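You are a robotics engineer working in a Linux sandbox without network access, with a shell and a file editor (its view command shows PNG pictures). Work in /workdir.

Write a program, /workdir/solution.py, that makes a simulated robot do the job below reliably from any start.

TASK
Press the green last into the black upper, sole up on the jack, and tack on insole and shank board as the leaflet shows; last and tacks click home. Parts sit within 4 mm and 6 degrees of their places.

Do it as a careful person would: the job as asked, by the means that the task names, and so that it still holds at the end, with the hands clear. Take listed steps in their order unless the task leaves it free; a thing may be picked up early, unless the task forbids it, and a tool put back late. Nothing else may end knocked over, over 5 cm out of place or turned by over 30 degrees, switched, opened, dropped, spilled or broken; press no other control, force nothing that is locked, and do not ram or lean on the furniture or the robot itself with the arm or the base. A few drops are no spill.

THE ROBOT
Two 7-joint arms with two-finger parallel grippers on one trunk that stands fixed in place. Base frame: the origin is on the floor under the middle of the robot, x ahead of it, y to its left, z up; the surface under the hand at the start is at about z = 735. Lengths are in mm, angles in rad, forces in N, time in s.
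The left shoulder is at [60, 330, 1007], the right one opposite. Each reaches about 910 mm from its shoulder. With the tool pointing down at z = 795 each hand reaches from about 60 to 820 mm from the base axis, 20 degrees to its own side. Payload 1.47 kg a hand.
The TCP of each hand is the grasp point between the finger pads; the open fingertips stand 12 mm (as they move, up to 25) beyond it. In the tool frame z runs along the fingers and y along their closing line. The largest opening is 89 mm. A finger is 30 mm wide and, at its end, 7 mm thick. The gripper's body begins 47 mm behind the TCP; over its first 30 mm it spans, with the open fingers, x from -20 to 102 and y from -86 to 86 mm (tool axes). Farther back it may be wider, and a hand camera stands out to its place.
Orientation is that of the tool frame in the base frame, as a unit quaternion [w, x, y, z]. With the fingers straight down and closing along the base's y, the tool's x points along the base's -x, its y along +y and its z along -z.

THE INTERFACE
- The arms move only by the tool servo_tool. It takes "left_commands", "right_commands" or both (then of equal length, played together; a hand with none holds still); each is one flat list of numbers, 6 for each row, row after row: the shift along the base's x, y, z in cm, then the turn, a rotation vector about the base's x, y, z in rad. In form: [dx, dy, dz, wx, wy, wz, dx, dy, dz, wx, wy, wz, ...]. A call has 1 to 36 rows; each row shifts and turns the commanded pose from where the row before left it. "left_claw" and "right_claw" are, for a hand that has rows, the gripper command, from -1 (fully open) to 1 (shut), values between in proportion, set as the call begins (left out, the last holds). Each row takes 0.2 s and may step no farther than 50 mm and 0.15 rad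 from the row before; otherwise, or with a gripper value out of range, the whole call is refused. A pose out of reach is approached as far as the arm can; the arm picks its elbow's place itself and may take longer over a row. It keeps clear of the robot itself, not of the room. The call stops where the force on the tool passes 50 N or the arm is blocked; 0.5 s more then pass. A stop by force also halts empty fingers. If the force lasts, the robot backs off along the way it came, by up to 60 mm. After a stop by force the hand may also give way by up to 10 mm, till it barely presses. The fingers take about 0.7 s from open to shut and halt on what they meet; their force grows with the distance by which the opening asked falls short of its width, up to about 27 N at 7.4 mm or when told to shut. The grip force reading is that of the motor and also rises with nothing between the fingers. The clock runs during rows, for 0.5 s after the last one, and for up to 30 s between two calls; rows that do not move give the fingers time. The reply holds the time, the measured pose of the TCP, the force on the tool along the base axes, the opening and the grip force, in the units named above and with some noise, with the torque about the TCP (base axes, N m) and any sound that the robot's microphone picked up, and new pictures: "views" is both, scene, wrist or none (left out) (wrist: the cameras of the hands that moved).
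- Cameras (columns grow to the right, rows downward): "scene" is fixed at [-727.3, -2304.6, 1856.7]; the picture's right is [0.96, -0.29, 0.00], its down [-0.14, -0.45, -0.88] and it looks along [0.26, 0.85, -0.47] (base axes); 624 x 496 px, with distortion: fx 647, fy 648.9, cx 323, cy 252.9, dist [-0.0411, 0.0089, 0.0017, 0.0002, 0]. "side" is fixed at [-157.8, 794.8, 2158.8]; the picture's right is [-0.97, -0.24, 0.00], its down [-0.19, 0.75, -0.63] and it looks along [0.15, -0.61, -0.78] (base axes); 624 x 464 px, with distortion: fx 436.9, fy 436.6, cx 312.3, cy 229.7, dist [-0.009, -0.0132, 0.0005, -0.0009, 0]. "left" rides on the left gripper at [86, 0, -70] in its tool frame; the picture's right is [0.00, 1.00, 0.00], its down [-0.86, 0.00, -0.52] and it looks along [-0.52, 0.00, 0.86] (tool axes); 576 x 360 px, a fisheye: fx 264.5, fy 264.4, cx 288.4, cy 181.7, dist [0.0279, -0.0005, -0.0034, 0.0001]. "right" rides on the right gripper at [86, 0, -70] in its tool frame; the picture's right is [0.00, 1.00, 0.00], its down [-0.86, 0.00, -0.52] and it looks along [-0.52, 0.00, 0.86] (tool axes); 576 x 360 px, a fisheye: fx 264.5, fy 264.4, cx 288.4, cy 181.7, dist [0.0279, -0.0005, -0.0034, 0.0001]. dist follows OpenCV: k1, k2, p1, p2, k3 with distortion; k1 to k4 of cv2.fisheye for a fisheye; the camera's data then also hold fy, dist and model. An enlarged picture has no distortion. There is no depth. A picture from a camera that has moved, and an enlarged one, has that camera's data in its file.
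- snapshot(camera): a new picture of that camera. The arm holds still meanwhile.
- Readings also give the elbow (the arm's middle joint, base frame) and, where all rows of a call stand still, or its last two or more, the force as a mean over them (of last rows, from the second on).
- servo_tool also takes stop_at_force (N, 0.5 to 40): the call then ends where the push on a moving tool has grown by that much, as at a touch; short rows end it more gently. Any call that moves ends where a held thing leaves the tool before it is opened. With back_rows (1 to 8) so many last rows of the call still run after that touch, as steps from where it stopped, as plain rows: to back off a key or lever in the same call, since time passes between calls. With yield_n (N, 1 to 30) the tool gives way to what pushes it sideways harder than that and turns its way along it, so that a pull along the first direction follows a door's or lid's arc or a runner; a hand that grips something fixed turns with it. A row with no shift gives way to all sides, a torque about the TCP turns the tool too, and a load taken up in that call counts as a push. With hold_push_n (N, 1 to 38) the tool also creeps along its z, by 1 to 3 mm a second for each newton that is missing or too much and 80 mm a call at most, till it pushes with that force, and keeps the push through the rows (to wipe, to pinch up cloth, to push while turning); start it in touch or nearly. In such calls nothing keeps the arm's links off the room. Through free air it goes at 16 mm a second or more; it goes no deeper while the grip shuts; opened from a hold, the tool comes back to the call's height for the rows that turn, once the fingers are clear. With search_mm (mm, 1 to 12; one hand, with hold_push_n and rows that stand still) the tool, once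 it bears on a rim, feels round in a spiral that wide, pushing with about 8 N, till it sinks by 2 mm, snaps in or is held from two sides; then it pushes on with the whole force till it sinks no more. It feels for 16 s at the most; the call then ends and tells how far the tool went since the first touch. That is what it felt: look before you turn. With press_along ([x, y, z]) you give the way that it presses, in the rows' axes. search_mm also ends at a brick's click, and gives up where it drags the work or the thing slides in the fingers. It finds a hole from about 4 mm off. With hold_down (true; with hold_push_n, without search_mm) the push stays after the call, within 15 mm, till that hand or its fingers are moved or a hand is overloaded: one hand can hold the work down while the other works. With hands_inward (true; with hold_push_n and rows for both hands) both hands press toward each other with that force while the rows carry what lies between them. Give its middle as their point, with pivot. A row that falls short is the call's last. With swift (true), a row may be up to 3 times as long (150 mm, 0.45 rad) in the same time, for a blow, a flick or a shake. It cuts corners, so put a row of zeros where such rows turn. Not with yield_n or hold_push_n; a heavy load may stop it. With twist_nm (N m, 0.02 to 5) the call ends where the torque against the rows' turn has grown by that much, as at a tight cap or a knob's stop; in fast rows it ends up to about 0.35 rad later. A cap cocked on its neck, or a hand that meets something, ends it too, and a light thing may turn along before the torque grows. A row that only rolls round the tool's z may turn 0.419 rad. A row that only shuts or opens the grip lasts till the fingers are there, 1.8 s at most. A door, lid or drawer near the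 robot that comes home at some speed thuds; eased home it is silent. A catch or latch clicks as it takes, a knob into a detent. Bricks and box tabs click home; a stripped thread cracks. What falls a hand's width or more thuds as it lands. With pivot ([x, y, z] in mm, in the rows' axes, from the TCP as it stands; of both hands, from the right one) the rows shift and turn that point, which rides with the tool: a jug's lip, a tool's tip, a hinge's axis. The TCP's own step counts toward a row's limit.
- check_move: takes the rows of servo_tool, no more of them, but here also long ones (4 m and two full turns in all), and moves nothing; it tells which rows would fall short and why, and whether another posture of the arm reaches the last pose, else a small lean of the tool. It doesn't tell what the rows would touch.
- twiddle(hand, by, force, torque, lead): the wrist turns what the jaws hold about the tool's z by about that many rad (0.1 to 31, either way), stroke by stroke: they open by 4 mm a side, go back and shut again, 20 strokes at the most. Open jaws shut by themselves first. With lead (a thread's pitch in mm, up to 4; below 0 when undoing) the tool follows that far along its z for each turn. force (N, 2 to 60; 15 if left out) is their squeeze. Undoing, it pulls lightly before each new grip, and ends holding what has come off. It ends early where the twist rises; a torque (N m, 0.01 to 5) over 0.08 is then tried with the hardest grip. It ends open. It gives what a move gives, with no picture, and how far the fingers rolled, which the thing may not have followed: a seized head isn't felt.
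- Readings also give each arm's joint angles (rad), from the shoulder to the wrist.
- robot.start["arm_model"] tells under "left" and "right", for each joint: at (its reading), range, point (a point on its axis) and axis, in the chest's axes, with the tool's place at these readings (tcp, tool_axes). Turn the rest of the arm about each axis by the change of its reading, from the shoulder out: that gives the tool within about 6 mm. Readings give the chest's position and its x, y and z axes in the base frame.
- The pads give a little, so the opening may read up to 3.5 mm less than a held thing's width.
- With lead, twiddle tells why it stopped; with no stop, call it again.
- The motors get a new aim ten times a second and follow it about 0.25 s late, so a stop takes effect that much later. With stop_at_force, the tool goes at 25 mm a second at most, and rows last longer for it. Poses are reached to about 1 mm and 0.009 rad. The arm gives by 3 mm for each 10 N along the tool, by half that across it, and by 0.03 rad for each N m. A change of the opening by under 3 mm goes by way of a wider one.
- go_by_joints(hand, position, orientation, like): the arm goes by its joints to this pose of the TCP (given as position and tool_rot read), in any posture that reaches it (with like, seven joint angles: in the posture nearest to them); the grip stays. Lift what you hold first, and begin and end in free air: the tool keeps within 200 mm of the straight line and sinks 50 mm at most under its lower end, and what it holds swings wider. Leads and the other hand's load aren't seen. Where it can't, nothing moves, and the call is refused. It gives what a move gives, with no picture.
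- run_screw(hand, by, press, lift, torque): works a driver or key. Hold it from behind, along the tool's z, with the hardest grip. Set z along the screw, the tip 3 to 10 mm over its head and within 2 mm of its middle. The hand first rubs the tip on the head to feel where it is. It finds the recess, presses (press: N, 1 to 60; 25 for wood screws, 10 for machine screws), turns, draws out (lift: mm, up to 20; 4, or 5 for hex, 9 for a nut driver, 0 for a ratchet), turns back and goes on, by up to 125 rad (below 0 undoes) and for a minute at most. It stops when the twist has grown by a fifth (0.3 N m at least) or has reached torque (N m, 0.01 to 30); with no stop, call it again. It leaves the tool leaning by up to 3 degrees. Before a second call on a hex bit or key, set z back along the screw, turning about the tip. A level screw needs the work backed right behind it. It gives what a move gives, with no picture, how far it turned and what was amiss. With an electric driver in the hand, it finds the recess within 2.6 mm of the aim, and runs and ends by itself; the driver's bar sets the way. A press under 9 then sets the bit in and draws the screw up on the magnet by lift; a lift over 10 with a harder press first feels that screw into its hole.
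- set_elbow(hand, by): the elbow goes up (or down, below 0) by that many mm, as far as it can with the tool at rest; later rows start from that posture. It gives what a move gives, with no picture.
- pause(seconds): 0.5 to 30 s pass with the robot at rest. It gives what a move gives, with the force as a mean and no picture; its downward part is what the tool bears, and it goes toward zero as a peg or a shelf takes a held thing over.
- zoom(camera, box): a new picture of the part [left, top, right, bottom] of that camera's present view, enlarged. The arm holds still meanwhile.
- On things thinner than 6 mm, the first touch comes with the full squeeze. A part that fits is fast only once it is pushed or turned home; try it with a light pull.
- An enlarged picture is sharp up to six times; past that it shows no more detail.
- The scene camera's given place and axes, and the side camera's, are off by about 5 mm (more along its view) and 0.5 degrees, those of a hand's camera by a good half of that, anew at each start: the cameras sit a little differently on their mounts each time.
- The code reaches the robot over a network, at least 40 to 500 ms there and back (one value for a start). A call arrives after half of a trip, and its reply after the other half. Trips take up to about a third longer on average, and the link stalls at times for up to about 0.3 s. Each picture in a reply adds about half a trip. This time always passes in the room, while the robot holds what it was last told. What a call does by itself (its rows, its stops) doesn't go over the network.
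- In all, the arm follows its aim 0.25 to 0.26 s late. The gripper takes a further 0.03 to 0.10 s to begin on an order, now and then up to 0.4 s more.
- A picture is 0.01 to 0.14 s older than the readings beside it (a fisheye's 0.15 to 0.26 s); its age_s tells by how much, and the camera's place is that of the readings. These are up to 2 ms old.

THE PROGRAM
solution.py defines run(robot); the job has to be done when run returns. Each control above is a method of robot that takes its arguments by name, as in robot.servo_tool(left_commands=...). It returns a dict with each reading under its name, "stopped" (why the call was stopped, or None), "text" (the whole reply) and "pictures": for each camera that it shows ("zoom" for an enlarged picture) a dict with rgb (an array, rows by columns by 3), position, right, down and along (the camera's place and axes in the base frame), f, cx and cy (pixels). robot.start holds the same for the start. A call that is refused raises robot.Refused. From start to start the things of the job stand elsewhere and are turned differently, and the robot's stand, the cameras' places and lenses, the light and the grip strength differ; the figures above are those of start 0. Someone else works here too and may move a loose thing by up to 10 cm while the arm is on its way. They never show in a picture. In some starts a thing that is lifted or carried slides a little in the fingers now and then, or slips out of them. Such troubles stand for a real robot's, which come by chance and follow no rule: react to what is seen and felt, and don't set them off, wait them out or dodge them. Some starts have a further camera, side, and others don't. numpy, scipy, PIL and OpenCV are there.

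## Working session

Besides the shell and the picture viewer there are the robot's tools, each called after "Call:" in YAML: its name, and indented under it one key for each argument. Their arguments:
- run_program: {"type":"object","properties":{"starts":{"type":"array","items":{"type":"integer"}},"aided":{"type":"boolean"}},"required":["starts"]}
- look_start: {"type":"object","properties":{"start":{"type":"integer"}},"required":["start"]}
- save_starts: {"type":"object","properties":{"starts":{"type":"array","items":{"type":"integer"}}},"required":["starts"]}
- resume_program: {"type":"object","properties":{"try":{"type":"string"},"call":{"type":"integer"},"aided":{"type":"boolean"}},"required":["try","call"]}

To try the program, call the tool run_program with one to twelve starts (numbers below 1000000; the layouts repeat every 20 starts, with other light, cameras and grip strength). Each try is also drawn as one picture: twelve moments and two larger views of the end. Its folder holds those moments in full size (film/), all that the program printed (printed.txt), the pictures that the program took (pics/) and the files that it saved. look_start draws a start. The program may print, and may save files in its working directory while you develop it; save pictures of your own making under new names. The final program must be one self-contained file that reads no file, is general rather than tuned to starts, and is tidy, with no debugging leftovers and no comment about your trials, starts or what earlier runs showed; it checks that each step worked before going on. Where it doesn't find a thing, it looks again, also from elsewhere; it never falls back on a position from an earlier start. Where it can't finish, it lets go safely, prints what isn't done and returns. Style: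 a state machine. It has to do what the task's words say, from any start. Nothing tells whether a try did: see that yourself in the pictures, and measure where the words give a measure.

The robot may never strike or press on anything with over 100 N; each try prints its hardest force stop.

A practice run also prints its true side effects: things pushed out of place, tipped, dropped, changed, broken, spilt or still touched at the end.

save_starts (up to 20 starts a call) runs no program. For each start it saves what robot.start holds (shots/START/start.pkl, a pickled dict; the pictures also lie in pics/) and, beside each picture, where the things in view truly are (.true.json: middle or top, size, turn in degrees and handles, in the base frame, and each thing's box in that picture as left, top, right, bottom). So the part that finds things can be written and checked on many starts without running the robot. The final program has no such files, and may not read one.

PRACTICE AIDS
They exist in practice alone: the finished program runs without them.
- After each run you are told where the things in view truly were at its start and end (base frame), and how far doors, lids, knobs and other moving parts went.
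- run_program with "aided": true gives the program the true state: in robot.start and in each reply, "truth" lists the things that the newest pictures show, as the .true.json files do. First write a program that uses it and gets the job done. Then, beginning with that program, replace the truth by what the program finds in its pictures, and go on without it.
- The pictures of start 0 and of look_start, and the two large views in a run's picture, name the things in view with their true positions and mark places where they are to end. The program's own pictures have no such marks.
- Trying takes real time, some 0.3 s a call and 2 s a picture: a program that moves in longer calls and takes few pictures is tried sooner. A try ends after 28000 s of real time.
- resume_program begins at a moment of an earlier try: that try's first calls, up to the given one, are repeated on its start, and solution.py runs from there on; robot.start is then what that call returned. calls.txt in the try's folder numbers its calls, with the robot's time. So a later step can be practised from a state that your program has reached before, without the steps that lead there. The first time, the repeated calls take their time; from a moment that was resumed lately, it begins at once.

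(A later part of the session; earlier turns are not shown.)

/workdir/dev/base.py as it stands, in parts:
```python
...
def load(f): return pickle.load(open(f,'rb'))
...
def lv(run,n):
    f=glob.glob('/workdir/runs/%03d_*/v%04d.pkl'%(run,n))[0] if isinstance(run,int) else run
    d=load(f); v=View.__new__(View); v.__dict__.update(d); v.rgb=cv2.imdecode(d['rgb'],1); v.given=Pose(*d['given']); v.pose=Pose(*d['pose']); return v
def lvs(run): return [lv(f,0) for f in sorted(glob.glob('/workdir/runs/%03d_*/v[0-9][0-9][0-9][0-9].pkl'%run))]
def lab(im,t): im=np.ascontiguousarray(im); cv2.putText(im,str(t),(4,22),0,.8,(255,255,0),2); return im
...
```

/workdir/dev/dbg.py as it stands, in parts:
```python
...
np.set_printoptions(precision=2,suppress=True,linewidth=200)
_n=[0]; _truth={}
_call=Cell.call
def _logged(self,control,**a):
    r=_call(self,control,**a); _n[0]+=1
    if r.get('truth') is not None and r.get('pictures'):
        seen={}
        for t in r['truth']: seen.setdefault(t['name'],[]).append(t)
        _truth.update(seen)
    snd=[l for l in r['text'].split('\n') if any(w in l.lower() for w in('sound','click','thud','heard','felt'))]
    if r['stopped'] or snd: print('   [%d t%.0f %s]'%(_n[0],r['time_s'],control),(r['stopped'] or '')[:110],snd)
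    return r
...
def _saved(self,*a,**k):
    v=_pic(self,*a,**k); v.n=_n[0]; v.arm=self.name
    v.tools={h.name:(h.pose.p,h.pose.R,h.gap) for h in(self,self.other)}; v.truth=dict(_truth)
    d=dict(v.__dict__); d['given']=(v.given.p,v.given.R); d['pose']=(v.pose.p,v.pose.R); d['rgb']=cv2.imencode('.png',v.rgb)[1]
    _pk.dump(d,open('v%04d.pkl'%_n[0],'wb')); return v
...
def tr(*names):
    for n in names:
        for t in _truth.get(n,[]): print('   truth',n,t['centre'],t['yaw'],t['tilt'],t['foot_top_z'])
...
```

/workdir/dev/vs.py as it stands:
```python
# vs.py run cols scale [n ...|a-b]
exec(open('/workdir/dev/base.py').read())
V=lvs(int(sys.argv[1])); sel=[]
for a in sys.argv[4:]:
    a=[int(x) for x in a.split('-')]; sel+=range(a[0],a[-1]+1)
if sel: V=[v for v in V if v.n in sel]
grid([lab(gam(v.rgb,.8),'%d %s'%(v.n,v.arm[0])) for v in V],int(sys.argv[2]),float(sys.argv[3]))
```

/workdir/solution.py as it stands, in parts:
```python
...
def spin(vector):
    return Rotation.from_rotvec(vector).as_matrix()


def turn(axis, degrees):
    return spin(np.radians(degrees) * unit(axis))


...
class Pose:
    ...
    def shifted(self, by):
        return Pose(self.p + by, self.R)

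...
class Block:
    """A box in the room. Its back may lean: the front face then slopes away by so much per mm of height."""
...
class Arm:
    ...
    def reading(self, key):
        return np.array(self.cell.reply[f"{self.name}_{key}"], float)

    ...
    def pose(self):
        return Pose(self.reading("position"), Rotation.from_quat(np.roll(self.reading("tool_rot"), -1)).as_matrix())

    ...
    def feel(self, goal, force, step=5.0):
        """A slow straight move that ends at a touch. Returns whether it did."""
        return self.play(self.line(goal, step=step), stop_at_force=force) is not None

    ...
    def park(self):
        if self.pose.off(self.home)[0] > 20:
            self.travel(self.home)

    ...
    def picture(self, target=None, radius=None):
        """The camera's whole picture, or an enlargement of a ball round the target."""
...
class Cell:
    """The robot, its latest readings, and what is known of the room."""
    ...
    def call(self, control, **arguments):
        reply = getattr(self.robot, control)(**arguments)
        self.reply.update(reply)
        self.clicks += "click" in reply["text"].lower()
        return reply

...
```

Call:
resume_program:
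  try: "013_start5"
  call: 280
  aided: true

```text
start 5: the program ran to its end; ended at 666 s after 31 calls; force stops 0; side effects: none; picture: runs/015_start5/film.png
truly, at the start (base frame, mm): moulded upper middle [498.0, 289.0, 773.0], turned 4.0 degrees; punched insole middle [500.0, 20.0, 750.0], turned 0.0 degrees; shank board middle [445.0, -70.0, 750.0], turned 0.0 degrees; tack-holed last middle [451.0, 416.0, 777.0], turned -2.0 degrees; insole tack middle [331.0, 73.0, 741.0], turned -45.0 degrees; insole tack middle [460.0, -149.0, 757.0], turned 92.0 degrees; insole tack middle [557.0, 91.0, 745.0], turned -40.0 degrees; tack block middle [460.0, -149.0, 746.0], turned -88.0 degrees; steel shank strip middle [410.0, -238.0, 750.0], turned 0.0 degrees; insole rest middle [500.0, -15.0, 742.0], turned -90.0 degrees; cork filler middle [535.0, -238.0, 751.0], turned 0.0 degrees; chestnut lift middle [370.0, -325.0, 752.0], turned 0.0 degrees; ribbed heel tip middle [448.0, -325.0, 753.0], turned -90.0 degrees; tan lift middle [524.0, -325.0, 752.0], turned 0.0 degrees; lasting leaflet middle [797.0, 163.0, 868.0], turned -96.0 degrees; soling parts board middle [485.0, -340.0, 742.0], turned -90.0 degrees
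truly, at the end (base frame, mm): moulded upper middle [510.0, 156.0, 820.0], turned 0.0 degrees; punched insole middle [513.0, 158.0, 861.0], turned 1.0 degrees; shank board middle [461.0, 155.0, 864.0], turned 1.0 degrees; tack-holed last middle [510.0, 156.0, 817.0], turned 1.0 degrees; insole tack middle [331.0, 73.0, 741.0], turned -45.0 degrees; insole tack middle [460.0, -149.0, 757.0], turned 92.0 degrees; insole tack middle [557.0, 91.0, 745.0], turned -40.0 degrees; insole rest middle [500.0, -15.0, 742.0], turned -90.0 degrees; chestnut lift middle [370.0, -325.0, 752.0], turned 0.0 degrees; ribbed heel tip middle [448.0, -325.0, 753.0], turned -90.0 degrees; left-foot leather outsole middle [485.0, -430.0, 751.0], turned 0.0 degrees; steel shank strip middle [410.0, -238.0, 750.0], turned 0.0 degrees; soling parts board middle [485.0, -340.0, 742.0], turned -90.0 degrees; tan lift middle [524.0, -325.0, 752.0], turned 0.0 degrees; lasting leaflet middle [797.0, 163.0, 868.0], turned -96.0 degrees; cork filler middle [535.0, -238.0, 751.0], turned 0.0 degrees
431.0 [array([417.95, 154.47]), array([512.81, 155.87]), array([589.25, 159.17])] [([513.0, 158.0, 861.0], 1.0), ([510.0, 156.0, 817.0], 1.0)]
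449.0 [array([418.07, 154.43]), array([512.86, 155.79]), array([589.28, 159.07])] [([513.0, 158.0, 861.0], 1.0), ([510.0, 156.0, 817.0], 1.0)]
465.6 [array([418.04, 154.51]), array([512.83, 155.9 ]), array([589.26, 159.16])] [([513.0, 158.0, 861.0], 1.0), ([510.0, 156.0, 817.0], 1.0)]
482.2 [array([418.04, 154.54]), array([512.85, 155.89]), array([589.28, 159.16])] [([513.0, 158.0, 861.0], 1.0), ([510.0, 156.0, 817.0], 1.0)]
498.9 [array([418.04, 154.43]), array([512.86, 155.81]), array([589.28, 159.08])] [([513.0, 158.0, 861.0], 1.0), ([510.0, 156.0, 817.0], 1.0)]
515.5 [array([418.03, 154.39]), array([512.83, 155.82]), array([589.26, 159.07])] [([513.0, 158.0, 861.0], 1.0), ([510.0, 156.0, 817.0], 1.0)]
532.2 [array([418.05, 154.43]), array([512.86, 155.82]), array([589.28, 159.09])] [([513.0, 158.0, 861.0], 1.0), ([510.0, 156.0, 817.0], 1.0)]
548.8 [array([418.05, 154.52]), array([512.83, 155.88]), array([589.27, 159.17])] [([513.0, 158.0, 861.0], 1.0), ([510.0, 156.0, 817.0], 1.0)]
565.4 [array([418.01, 154.46]), array([512.82, 155.88]), array([589.27, 159.14])] [([513.0, 158.0, 861.0], 1.0), ([510.0, 156.0, 817.0], 1.0)]
582.1 [array([418.04, 154.41]), array([512.84, 155.81]), array([589.25, 159.07])] [([513.0, 158.0, 861.0], 1.0), ([510.0, 156.0, 817.0], 1.0)]
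598.7 [array([418.01, 154.53]), array([512.85, 155.89]), array([589.27, 159.16])] [([513.0, 158.0, 861.0], 1.0), ([510.0, 156.0, 817.0], 1.0)]
615.3 [array([418.04, 154.49]), array([512.88, 155.88]), array([589.27, 159.15])] [([513.0, 158.0, 861.0], 1.0), ([510.0, 156.0, 817.0], 1.0)]
632.0 [array([418.03, 154.5 ]), array([512.82, 155.89]), array([589.26, 159.16])] [([513.0, 158.0, 861.0], 1.0), ([510.0, 156.0, 817.0], 1.0)]
648.7 [array([418.02, 154.44]), array([512.82, 155.82]), array([589.27, 159.08])] [([513.0, 158.0, 861.0], 1.0), ([510.0, 156.0, 817.0], 1.0)]
```

```bash
cd /workdir
cat > dev/e11.py <<'E'
def run(robot):
    c=Cell(robot); L,R=c.left,c.right
    k=[2.12,1.43,3.44,-0.21,0.23,-0.2,-2.11,-0.25,8.04,-0.24,0.17,-0.33]
    R.mount=Pose(k[:3],spin(np.radians(k[3:6]))); L.mount=Pose(k[6:9],spin(np.radians(k[9:])))
    H=np.array([511.6,155.6,865.]); tip=np.array([-33,0,20.2])
    def say(t): print(t,'tip',L.pose@tip-H,'F',L.reading('wrist_force')); R.picture(H+[0,0,10],30); tr('punched insole','shank board'); print('      ',_truth['insole tack'][0]['centre'],_truth['insole tack'][0]['tilt'])
    say('start')
    for f in(2,4):
        L.feel(L.pose.shifted([0,0,-12]),f,step=2); say('feel %d'%f)
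    r=c.call('servo_tool',left_commands=[0.]*6*3,hold_push_n=10,search_mm=4,press_along=[0,0,-1]); print(r['text'].split('\n')[-3:],r['stopped']); say('search')
    r=c.call('servo_tool',left_commands=[0.]*6*3,hold_push_n=10,search_mm=4,press_along=[0,0,-1]); print(r['text'].split('\n')[-3:],r['stopped']); say('search')
    r=c.call('servo_tool',left_commands=[0.]*6*10,hold_push_n=20,press_along=[0,0,-1]); print(r['text'].split('\n')[-3:],r['stopped']); say('push')
E
cat src/*.py dev/dbg.py dev/e11.py > solution.py; tail -1 runs/014_start5/calls.txt
```

```text
347 524.4 s zoom
```

Call:
resume_program:
  try: "014_start5"
  call: 347
  aided: true

```text
start 5: the program ran to its end; ended at 568 s after 12 calls; force stops 0; side effects: wl tack1 is still touched; picture: runs/016_start5/film.png
truly, at the start (base frame, mm): moulded upper middle [498.0, 289.0, 773.0], turned 4.0 degrees; punched insole middle [500.0, 20.0, 750.0], turned 0.0 degrees; shank board middle [445.0, -70.0, 750.0], turned 0.0 degrees; tack-holed last middle [451.0, 416.0, 777.0], turned -2.0 degrees; insole tack middle [331.0, 73.0, 741.0], turned -45.0 degrees; insole tack middle [460.0, -149.0, 757.0], turned 92.0 degrees; insole tack middle [557.0, 91.0, 745.0], turned -40.0 degrees; tack block middle [460.0, -149.0, 746.0], turned -88.0 degrees; steel shank strip middle [410.0, -238.0, 750.0], turned 0.0 degrees; insole rest middle [500.0, -15.0, 742.0], turned -90.0 degrees; cork filler middle [535.0, -238.0, 751.0], turned 0.0 degrees; chestnut lift middle [370.0, -325.0, 752.0], turned 0.0 degrees; ribbed heel tip middle [448.0, -325.0, 753.0], turned -90.0 degrees; tan lift middle [524.0, -325.0, 752.0], turned 0.0 degrees; lasting leaflet middle [797.0, 163.0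, 868.0], turned -96.0 degrees; soling parts board middle [485.0, -340.0, 742.0], turned -90.0 degrees
truly, at the end (base frame, mm): moulded upper middle [508.0, 154.0, 820.0], turned 0.0 degrees; punched insole middle [510.0, 154.0, 861.0], turned -1.0 degrees; shank board middle [459.0, 153.0, 864.0], turned -1.0 degrees; tack-holed last middle [508.0, 154.0, 817.0], turned -1.0 degrees; insole tack middle [510.0, 154.0, 866.0], turned -3.0 degrees; insole tack middle [460.0, -149.0, 757.0], turned 92.0 degrees; insole tack middle [557.0, 91.0, 745.0], turned -40.0 degrees; insole rest middle [500.0, -15.0, 742.0], turned -90.0 degrees; lasting leaflet middle [797.0, 163.0, 868.0], turned -96.0 degrees; tack block middle [460.0, -149.0, 746.0], turned -88.0 degrees; cork filler middle [535.0, -238.0, 751.0], turned 0.0 degrees; steel shank strip middle [410.0, -238.0, 750.0], turned 0.0 degrees
.0] 1.0 0 [860.0, 863.0]
   truth shank board [461.0, 155.0, 864.0] 1.0 0 [863.0, 866.0]
       [511.0, 156.0, 884.0] 1
   [3 t528 servo_tool] stopped in row 6 (left hand): the force on the tool changed by as much as was asked; the commanded pose now li []
feel 2 tip [-0.25  0.2  -2.52] F [-0.8  0.2 -0.3]
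   truth punched insole [512.0, 157.0, 861.0] 1.0 0 [860.0, 863.0]
   truth shank board [461.0, 155.0, 864.0] 1.0 0 [863.0, 866.0]
       [512.0, 156.0, 878.0] 1
feel 4 tip [ -0.65  -0.2  -13.32] F [-0.3 -0.3  2.3]
   truth punched insole [512.0, 157.0, 861.0] 1.0 0 [860.0, 863.0]
   truth shank board [461.0, 155.0, 864.0] 1.0 0 [863.0, 866.0]
       [511.0, 156.0, 867.0] 0
   [7 t548 servo_tool] stopped in row 3 (left hand): it sank and bears again, or is held from two sides; the commanded pose is now th ['heard: snap']
['chest axes: [[1.0, 0.0, 0.0], [0.0, 1.0, 0.0], [0.0, 0.0, 1.0]]', 'heard: snap', 'stopped in row 3 (left hand): it sank and bears again, or is held from two sides; the commanded pose is now the measured one'] stopped in row 3 (left hand): it sank and bears again, or is held from two sides; the commanded pose is now the measured one
search tip [ -1.64  -2.83 -14.62] F [-0.1  0.2  0. ]
   truth punched insole [510.0, 155.0, 861.0] 0.0 1 [858.0, 864.0]
   truth shank board [459.0, 153.0, 865.0] 0.0 1 [862.0, 867.0]
       [510.0, 154.0, 866.0] 1
   [9 t564 servo_tool] stopped in row 3 (left hand): it sank and bears again, or is held from two sides; the commanded pose is now th []
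['chest position: [-0.1, -0.1, 1007.0]', 'chest axes: [[1.0, 0.0, 0.0], [0.0, 1.0, 0.0], [0.0, 0.0, 1.0]]', 'stopped in row 3 (left hand): it sank and bears again, or is held from two sides; the commanded pose is now the measured one'] stopped in row 3 (left hand): it sank and bears again, or is held from two sides; the commanded pose is now the measured one
search tip [ -1.45  -3.01 -14.56] F [ 0.4 -0.5  0.7]
   truth punched insole [510.0, 155.0, 861.0] -1.0 0 [859.0, 863.0]
   truth shank board [459.0, 154.0, 864.0] 0.0 0 [863.0, 866.0]
       [510.0, 154.0, 866.0] 1
["left joints allow a turn about the tool's z of: [0.349, -5.76]", 'chest position: [-0.5, -0.1, 1007.0]', 'chest axes: [[1.0, 0.0, 0.0005], [0.0, 1.0, 0.0], [-0.0005, 0.0, 1.0]]'] None
push tip [ -1.02  -3.71 -14.7 ] F [-4.9  2.8 19.2]
   truth punched insole [510.0, 154.0, 861.0] -1.0 1 [859.0, 864.0]
   truth shank board [459.0, 153.0, 864.0] -1.0 1 [862.0, 866.0]
       [510.0, 154.0, 866.0] 0
```

```bash
cd /workdir
python3 dev/vs.py 16 3 .6
```

```text
(no output)
```

View /workdir/tmp/m.png

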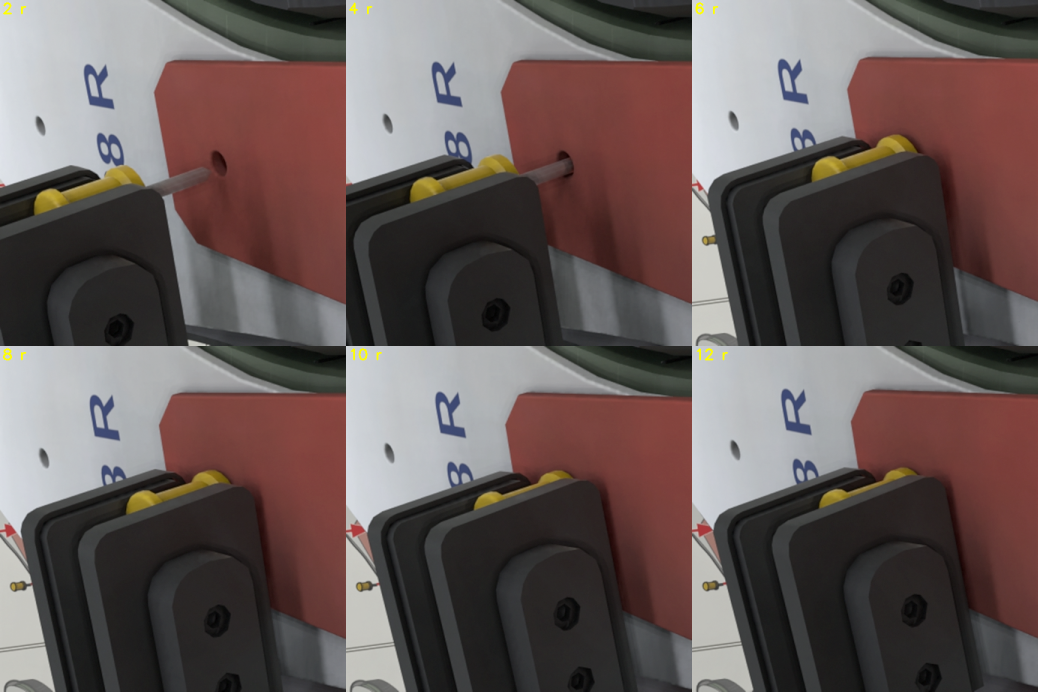

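```bash
cd /workdir; python3 - <<'E'
import json,glob
for s in(0,3,5):
    seen=set()
    for f in glob.glob(f'/workdir/shots/{s}/pics/*.true.json'):
        d=json.load(open(f)); d=d if isinstance(d,list) else d.get('things',d)
        for t in d:
            k=(t['name'],tuple(t['centre']))
            if k not in seen and s==0: seen.add(k); print(t['name'],t['centre'],t['size'],t['yaw'])
E
cat > dev/e12.py <<'E'
def run(robot):
    c=Cell(robot); L,R=c.left,c.right
    for t in robot.start['truth']: _truth.setdefault(t['name'],[]).append(t)
    c.bench=815; c.blocks['far']=[Block(Pose([540,0,735]),(0,600),(-900,900),(0,265),.7)]
    def look(a,tag,p,r,dist,dirs,**k):
        try:
            _tag[0]=tag; a.look(np.array(p,float),r,dist,dirs,**k)
        except Trouble as e: print(tag,e)
    L.park(); R.park()
    for a,pts in((L,[(450,400,0),(480,170,0),(680,280,25)]),(R,[(450,-280,0),(480,-30,0),(680,-120,25)])):
        for x,y,t in pts: look(a,'survey',[x,y,735],400,400,[(t,180)])
        a.park()
    T=lambda n:np.array(_truth[n][0]['centre'],float)
    lf=_truth['lasting leaflet'][0]
    c.blocks['far']=[Block(Pose([*lf['centre'][:2],735],turn(Z,lf['yaw']+90)),(-97,97),(-210,210),(0,265),.7)]
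    for a,s in((R,-1),(L,1)):
        m=T('punched insole')+[-10,-35,2]
        for t,az,rolls in((0,0,(0,)),(35,90*s,(0,30*s)),(35,180,(-60*s,-30*s,0)),(30,135*s,(70*s,40*s,0))): look(a,'cal',m,125,260,[(t,az),(t-12,az)],rolls=rolls)
        look(a,'jack',T('punched insole')+[0,132,0],170,300,[(0,0),(15,180)])
        if a is L:
            for n in('moulded upper','tack-holed last'):
                for d in((0,0),(45,90),(45,180)): look(a,n,T(n),160,300,[d,(d[0]-15 if d[0] else 15,d[1] or 180)])
        for t in list(_tacks.values()):
            p=np.array(t['centre'],float)
            if (p[1]>60)==(a is L):
                look(a,'tack',p,45,230,[(0,0),(15,180),(30,180)]); look(a,'tack',p,45,250,[(40,90*s),(40,135*s),(40,180),(40,-90*s)])
        a.park()
E
python3 - <<'E'
s=open('/workdir/dev/dbg.py').read()
s=s.replace("_n=[0]; _truth={}","_n=[0]; _truth={}; _tag=['']; _tacks={}")
s=s.replace("        _truth.update(seen)\n","        _truth.update(seen)\n        for t in seen.get('insole tack',[]): _tacks[tuple(np.round(np.array(t['centre'][:2])/8))]=t\n")
s=s.replace("v.n=_n[0];","v.n=_n[0]; v.tag=_tag[0];")
open('/workdir/dev/dbg.py','w').write(s)
E
cat src/*.py dev/dbg.py dev/e12.py > solution.py
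```

```text
moulded upper [683.0, 230.0, 773.0] [267.0, 99.0, 76.0] 2.0
punched insole [619.0, -32.0, 750.0] [248.0, 81.0, 3.0] -1.0
shank board [563.0, -120.0, 750.0] [135.0, 47.0, 3.0] -1.0
tack-holed last [660.0, 357.0, 777.0] [252.0, 85.0, 85.0] 0.0
insole tack [499.0, 73.0, 741.0] [12.0, 12.0, 33.0] 143.0
insole tack [505.0, -193.0, 741.0] [12.0, 12.0, 33.0] -67.0
insole tack [748.0, -184.0, 741.0] [12.0, 12.0, 33.0] 106.0
steel shank strip [560.0, -288.0, 750.0] [94.0, 14.0, 3.0] 0.0
chestnut lift [520.0, -375.0, 752.0] [58.0, 57.0, 6.0] 0.0
tack block [630.0, -200.0, 746.0] [40.0, 124.0, 22.0] -90.0
insole rest [618.0, -66.0, 742.0] [165.0, 270.0, 14.0] -91.0
ribbed heel tip [598.0, -375.0, 753.0] [55.0, 58.0, 8.0] -90.0
cork filler [685.0, -288.0, 751.0] [80.0, 54.0, 3.0] 0.0
soling parts board [635.0, -390.0, 742.0] [280.0, 310.0, 14.0] -90.0
tan lift [674.0, -375.0, 752.0] [60.0, 59.0, 6.0] 0.0
left-foot leather outsole [635.0, -479.0, 751.0] [254.0, 87.0, 5.0] 0.0
```

Call:
run_program:
  starts: [0,1,2,3]
  aided: true

```text
start 0: the program crashed; ended at 31 s after 16 calls; force stops 0; side effects: none; picture: runs/017_start0/film.png
truly, at the start (base frame, mm): moulded upper middle [683.0, 230.0, 773.0], turned 2.0 degrees; punched insole middle [619.0, -32.0, 750.0], turned -1.0 degrees; shank board middle [563.0, -120.0, 750.0], turned -1.0 degrees; tack-holed last middle [660.0, 357.0, 777.0], turned 0.0 degrees; insole tack middle [499.0, 73.0, 741.0], turned 143.0 degrees; insole tack middle [505.0, -193.0, 741.0], turned -67.0 degrees; insole tack middle [748.0, -184.0, 741.0], turned 106.0 degrees; steel shank strip middle [560.0, -288.0, 750.0], turned 0.0 degrees; chestnut lift middle [520.0, -375.0, 752.0], turned 0.0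 degrees; tack block middle [630.0, -200.0, 746.0], turned -90.0 degrees; insole rest middle [618.0, -66.0, 742.0], turned -91.0 degrees; ribbed heel tip middle [598.0, -375.0, 753.0], turned -90.0 degrees; cork filler middle [685.0, -288.0, 751.0], turned 0.0 degrees; soling parts board middle [635.0, -390.0, 742.0], turned -90.0 degrees; tan lift middle [674.0, -375.0, 752.0], turned 0.0 degrees; left-foot leather outsole middle [635.0, -479.0, 751.0], turned 0.0 degrees
truly, at the end (base frame, mm): moulded upper middle [683.0, 230.0, 773.0], turned 2.0 degrees; punched insole middle [619.0, -32.0, 750.0], turned -1.0 degrees; shank board middle [563.0, -120.0, 750.0], turned -1.0 degrees; tack-holed last middle [660.0, 357.0, 777.0], turned 0.0 degrees; insole tack middle [499.0, 73.0, 741.0], turned 143.0 degrees; insole tack middle [505.0, -193.0, 741.0], turned -67.0 degrees; insole tack middle [748.0, -184.0, 741.0], turned 106.0 degrees; chestnut lift middle [520.0, -375.0, 752.0], turned 0.0 degrees; steel shank strip middle [560.0, -288.0, 750.0], turned 0.0 degrees; ribbed heel tip middle [598.0, -375.0, 753.0], turned -90.0 degrees; soling parts board middle [635.0, -390.0, 742.0], turned -90.0 degrees; left-foot leather outsole middle [635.0, -479.0, 751.0], turned 0.0 degrees; tan lift middle [674.0, -375.0, 752.0], turned 0.0 degrees
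Traceback (most recent call last):
  File "solution.py", line 732, in run
    lf=_truth['lasting leaflet'][0]
       ~~~~~~^^^^^^^^^^^^^^^^^^^
KeyError: 'lasting leaflet'

start 1: the program ran to its end; ended at 123 s after 61 calls; force stops 0; side effects: none; picture: runs/017_start1/film.png
truly, at the start (base frame, mm): moulded upper middle [517.0, 186.0, 773.0], turned -1.0 degrees; punched insole middle [533.0, -76.0, 750.0], turned 0.0 degrees; shank board middle [479.0, -166.0, 750.0], turned 0.0 degrees; tack-holed last middle [523.0, 304.0, 777.0], turned 0.0 degrees; insole tack middle [478.0, -221.0, 741.0], turned 97.0 degrees; insole tack middle [536.0, -217.0, 741.0], turned 73.0 degrees; insole tack middle [664.0, -244.0, 741.0], turned 124.0 degrees; steel shank strip middle [460.0, -338.0, 750.0], turned 0.0 degrees; tack block middle [530.0, -250.0, 746.0], turned -90.0 degrees; insole rest middle [534.0, -110.0, 742.0], turned -90.0 degrees; chestnut lift middle [420.0, -425.0, 752.0], turned 0.0 degrees; cork filler middle [585.0, -338.0, 751.0], turned 0.0 degrees
truly, at the end (base frame, mm): moulded upper middle [517.0, 186.0, 773.0], turned -1.0 degrees; punched insole middle [533.0, -76.0, 750.0], turned 0.0 degrees; shank board middle [479.0, -166.0, 750.0], turned 0.0 degrees; tack-holed last middle [523.0, 304.0, 777.0], turned 0.0 degrees; insole tack middle [478.0, -221.0, 741.0], turned 97.0 degrees; insole tack middle [536.0, -217.0, 741.0], turned 73.0 degrees; insole tack middle [664.0, -244.0, 741.0], turned 124.0 degrees; chestnut lift middle [420.0, -425.0, 752.0], turned 0.0 degrees; steel shank strip middle [460.0, -338.0, 750.0], turned 0.0 degrees; ribbed heel tip middle [498.0, -425.0, 753.0], turned -90.0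 degrees; soling parts board middle [535.0, -440.0, 742.0], turned -90.0 degrees; tan lift middle [574.0, -425.0, 752.0], turned 0.0 degrees; tack block middle [530.0, -250.0, 746.0], turned -90.0 degrees; cork filler middle [585.0, -338.0, 751.0], turned 0.0 degrees; left-foot leather outsole middle [535.0, -530.0, 751.0], turned 0.0 degrees; dark lift middle [652.0, -425.0, 752.0], turned 0.0 degrees
cal the right camera cannot get a view of [ 523. -111.  752.]

start 2: the program ran to its end; ended at 102 s after 62 calls; force stops 0; side effects: none; picture: runs/017_start2/film.png
truly, at the start (base frame, mm): moulded upper middle [373.0, 288.0, 773.0], turned 1.0 degrees; punched insole middle [400.0, 20.0, 750.0], turned 0.0 degrees; shank board middle [345.0, -70.0, 750.0], turned 0.0 degrees; tack-holed last middle [454.0, 409.0, 777.0], turned 2.0 degrees; insole tack middle [282.0, -153.0, 741.0], turned 97.0 degrees; insole tack middle [369.0, -120.0, 741.0], turned 126.0 degrees; insole tack middle [530.0, -155.0, 741.0], turned 175.0 degrees; tack block middle [380.0, -150.0, 746.0], turned -90.0 degrees; cork filler middle [435.0, -238.0, 751.0], turned 0.0 degrees; steel shank strip middle [310.0, -238.0, 750.0], turned 0.0 degrees; insole rest middle [400.0, -15.0, 742.0], turned -90.0 degrees; tan lift middle [424.0, -325.0, 752.0], turned 0.0 degrees; dark lift middle [502.0, -325.0, 752.0], turned 0.0 degrees; ribbed heel tip middle [348.0, -325.0, 753.0], turned -90.0 degrees; soling parts board middle [385.0, -340.0, 742.0], turned -90.0 degrees; chestnut lift middle [270.0, -325.0, 752.0], turned 0.0 degrees
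truly, at the end (base frame, mm): moulded upper middle [373.0, 288.0, 773.0], turned 1.0 degrees; punched insole middle [400.0, 20.0, 750.0], turned 0.0 degrees; shank board middle [345.0, -70.0, 750.0], turned 0.0 degrees; tack-holed last middle [454.0, 409.0, 777.0], turned 2.0 degrees; insole tack middle [282.0, -153.0, 741.0], turned 97.0 degrees; insole tack middle [369.0, -120.0, 741.0], turned 126.0 degrees; insole tack middle [530.0, -155.0, 741.0], turned 175.0 degrees; ribbed heel tip middle [348.0, -325.0, 753.0], turned -90.0 degrees; left-foot leather outsole middle [385.0, -430.0, 751.0], turned 0.0 degrees; tan lift middle [424.0, -325.0, 752.0], turned 0.0 degrees; chestnut lift middle [270.0, -325.0, 752.0], turned 0.0 degrees; soling parts board middle [385.0, -340.0, 742.0], turned -90.0 degrees; steel shank strip middle [310.0, -238.0, 750.0], turned 0.0 degrees; dark lift middle [502.0, -325.0, 752.0], turned 0.0 degrees; cork filler middle [435.0, -238.0, 751.0], turned 0.0 degrees; star nut middle [575.0, -445.0, 744.0], turned 90.0 degrees

start 3: the program ran to its end; ended at 128 s after 60 calls; force stops 0; side effects: none; picture: runs/017_start3/film.png
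truly, at the start (base frame, mm): moulded upper middle [555.0, 139.0, 773.0], turned -1.0 degrees; punched insole middle [508.0, -123.0, 750.0], turned 2.0 degrees; shank board middle [456.0, -215.0, 750.0], turned 2.0 degrees; tack-holed last middle [547.0, 260.0, 777.0], turned -1.0 degrees; insole tack middle [423.0, -282.0, 741.0], turned 35.0 degrees; insole tack middle [613.0, -308.0, 741.0], turned 162.0 degrees; insole tack middle [657.0, -289.0, 741.0], turned 63.0 degrees; steel shank strip middle [460.0, -388.0, 750.0], turned 0.0 degrees; tack block middle [530.0, -300.0, 746.0], turned -90.0 degrees; chestnut lift middle [420.0, -475.0, 752.0], turned 0.0 degrees; insole rest middle [509.0, -158.0, 742.0], turned -88.0 degrees; cork filler middle [585.0, -388.0, 751.0], turned 0.0 degrees; ribbed heel tip middle [498.0, -475.0, 753.0], turned -90.0 degrees; tan lift middle [574.0, -475.0, 752.0], turned 0.0 degrees; soling parts board middle [535.0, -490.0, 742.0], turned -90.0 degrees
truly, at the end (base frame, mm): moulded upper middle [555.0, 139.0, 773.0], turned -1.0 degrees; punched insole middle [508.0, -123.0, 750.0], turned 2.0 degrees; shank board middle [456.0, -215.0, 750.0], turned 2.0 degrees; tack-holed last middle [547.0, 260.0, 777.0], turned -1.0 degrees; insole tack middle [423.0, -282.0, 741.0], turned 35.0 degrees; insole tack middle [613.0, -308.0, 741.0], turned 162.0 degrees; insole tack middle [657.0, -289.0, 741.0], turned 63.0 degrees; steel shank strip middle [460.0, -388.0, 750.0], turned 0.0 degrees; chestnut lift middle [420.0, -475.0, 752.0], turned 0.0 degrees; ribbed heel tip middle [498.0, -475.0, 753.0], turned -90.0 degrees; tack block middle [530.0, -300.0, 746.0], turned -90.0 degrees; cork filler middle [585.0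, -388.0, 751.0], turned 0.0 degrees; soling parts board middle [535.0, -490.0, 742.0], turned -90.0 degrees; tan lift middle [574.0, -475.0, 752.0], turned 0.0 degrees; left-foot leather outsole middle [535.0, -579.0, 751.0], turned 0.0 degrees; insole rest middle [509.0, -158.0, 742.0], turned -88.0 degrees
cal the right camera cannot get a view of [ 498. -158.  752.]
cal the right camera cannot get a view of [ 498. -158.  752.]
```

```bash
cd /workdir
python3 - <<'E'
s=open('/workdir/dev/base.py').read()
s=s.replace("def lvs(run): return [lv(f,0) for f in sorted(glob.glob('/workdir/runs/%03d_*/v[0-9][0-9][0-9][0-9].pkl'%run))]",
"""def lvs(run,start='*',tag=None):
    V=[lv(f,0) for f in sorted(glob.glob('/workdir/runs/%03d_start%s/v[0-9][0-9][0-9][0-9].pkl'%(run,start)))]
    return [v for v in V if tag is None or v.tag==tag]""")
open('/workdir/dev/base.py','w').write(s)
s=open('/workdir/dev/vs.py').read()
s=s.replace("V=lvs(int(sys.argv[1]))","r=sys.argv[1].split(':'); V=lvs(int(r[0]),*r[1:])").replace("# vs.py run ","# vs.py run[:start[:tag]] ")
open('/workdir/dev/vs.py','w').write(s)
E
python3 dev/vs.py 17:1 6 .46
```

```text
(no output)
```

View /workdir/tmp/m.png

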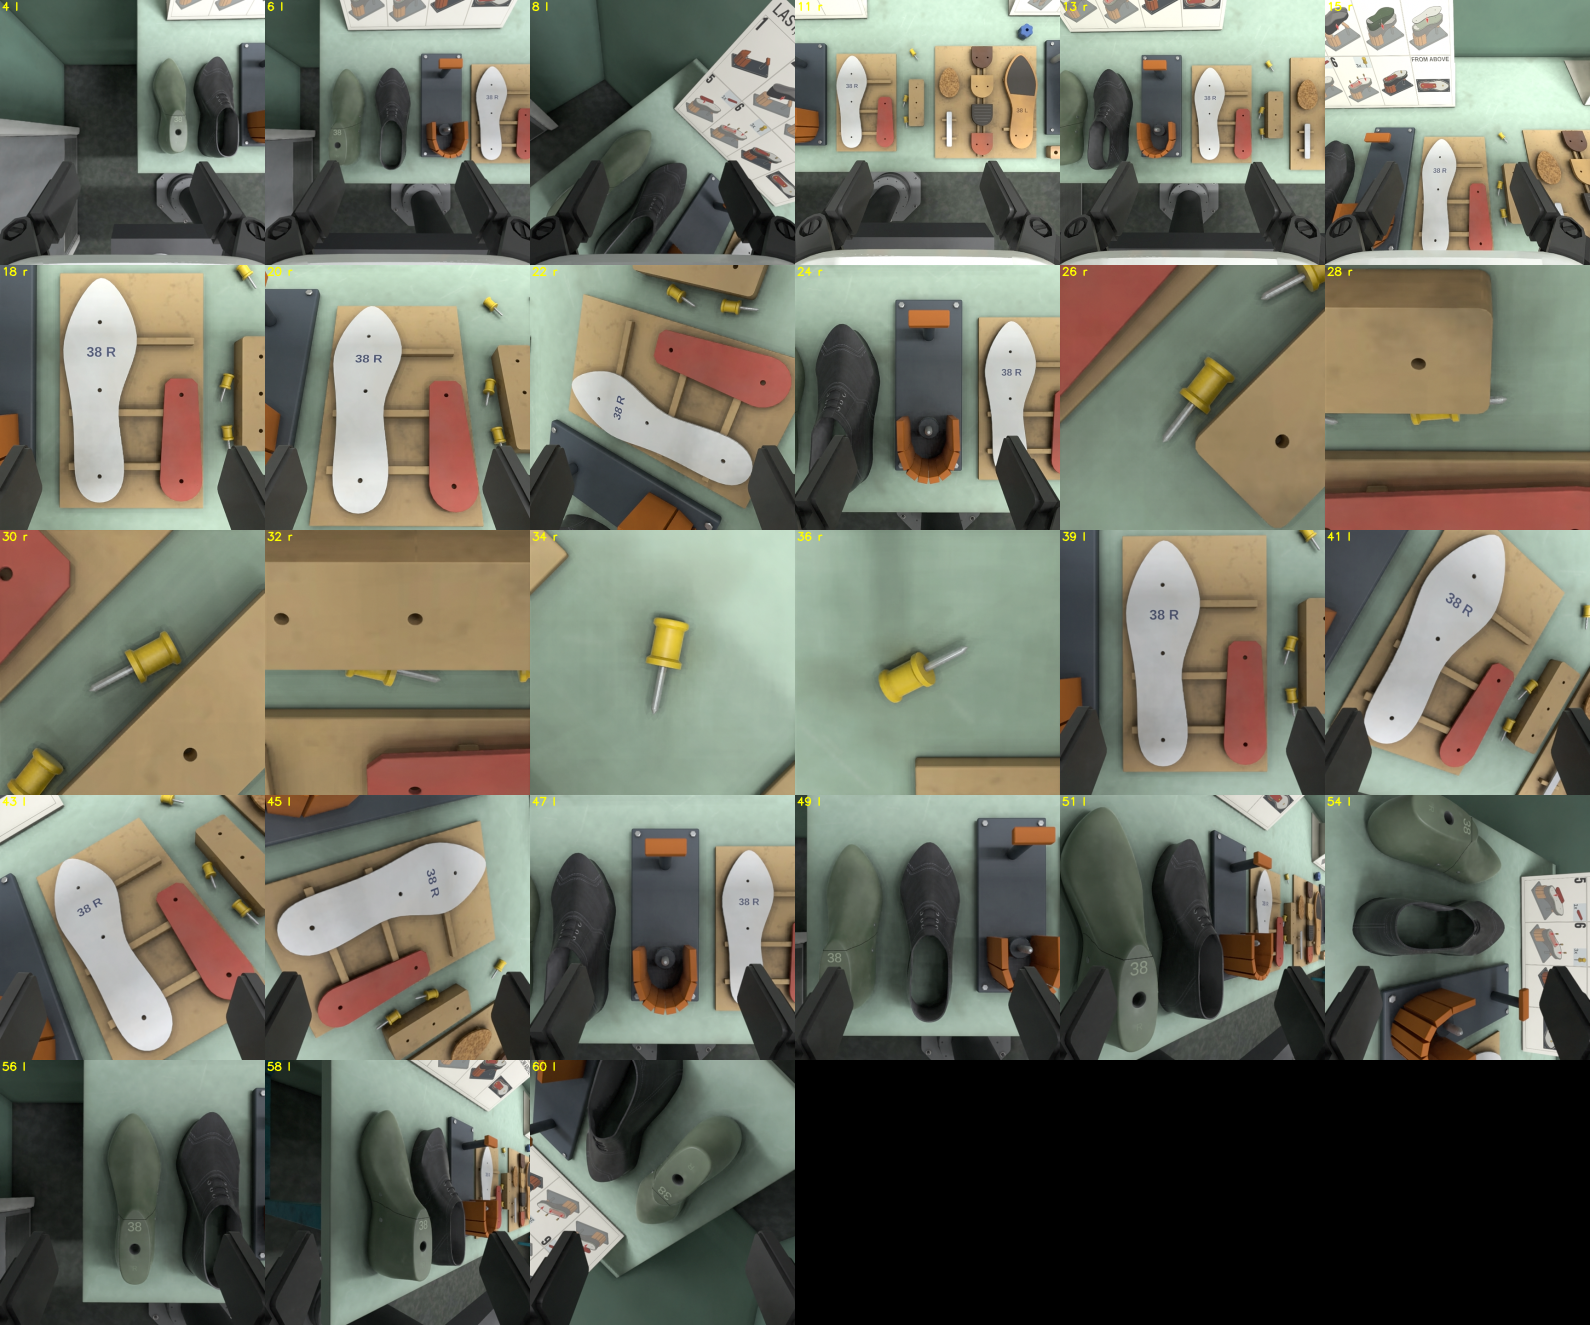

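```bash
cd /workdir; python3 - <<'E'
s=open('dev/e12.py').read()
s=s.replace("""    lf=_truth['lasting leaflet'][0]
    c.blocks['far']=[Block(Pose([*lf['centre'][:2],735],turn(Z,lf['yaw']+90)),(-97,97),(-210,210),(0,265),.7)]
""","""    c.blocks['far']=[Block(Pose([T('punched insole')[0]+160,0,735]),(0,600),(-900,900),(0,265),.7)]
""")
open('dev/e12.py','w').write(s)
E
cat src/*.py dev/dbg.py dev/e12.py > solution.py
```

```text
(no output)
```

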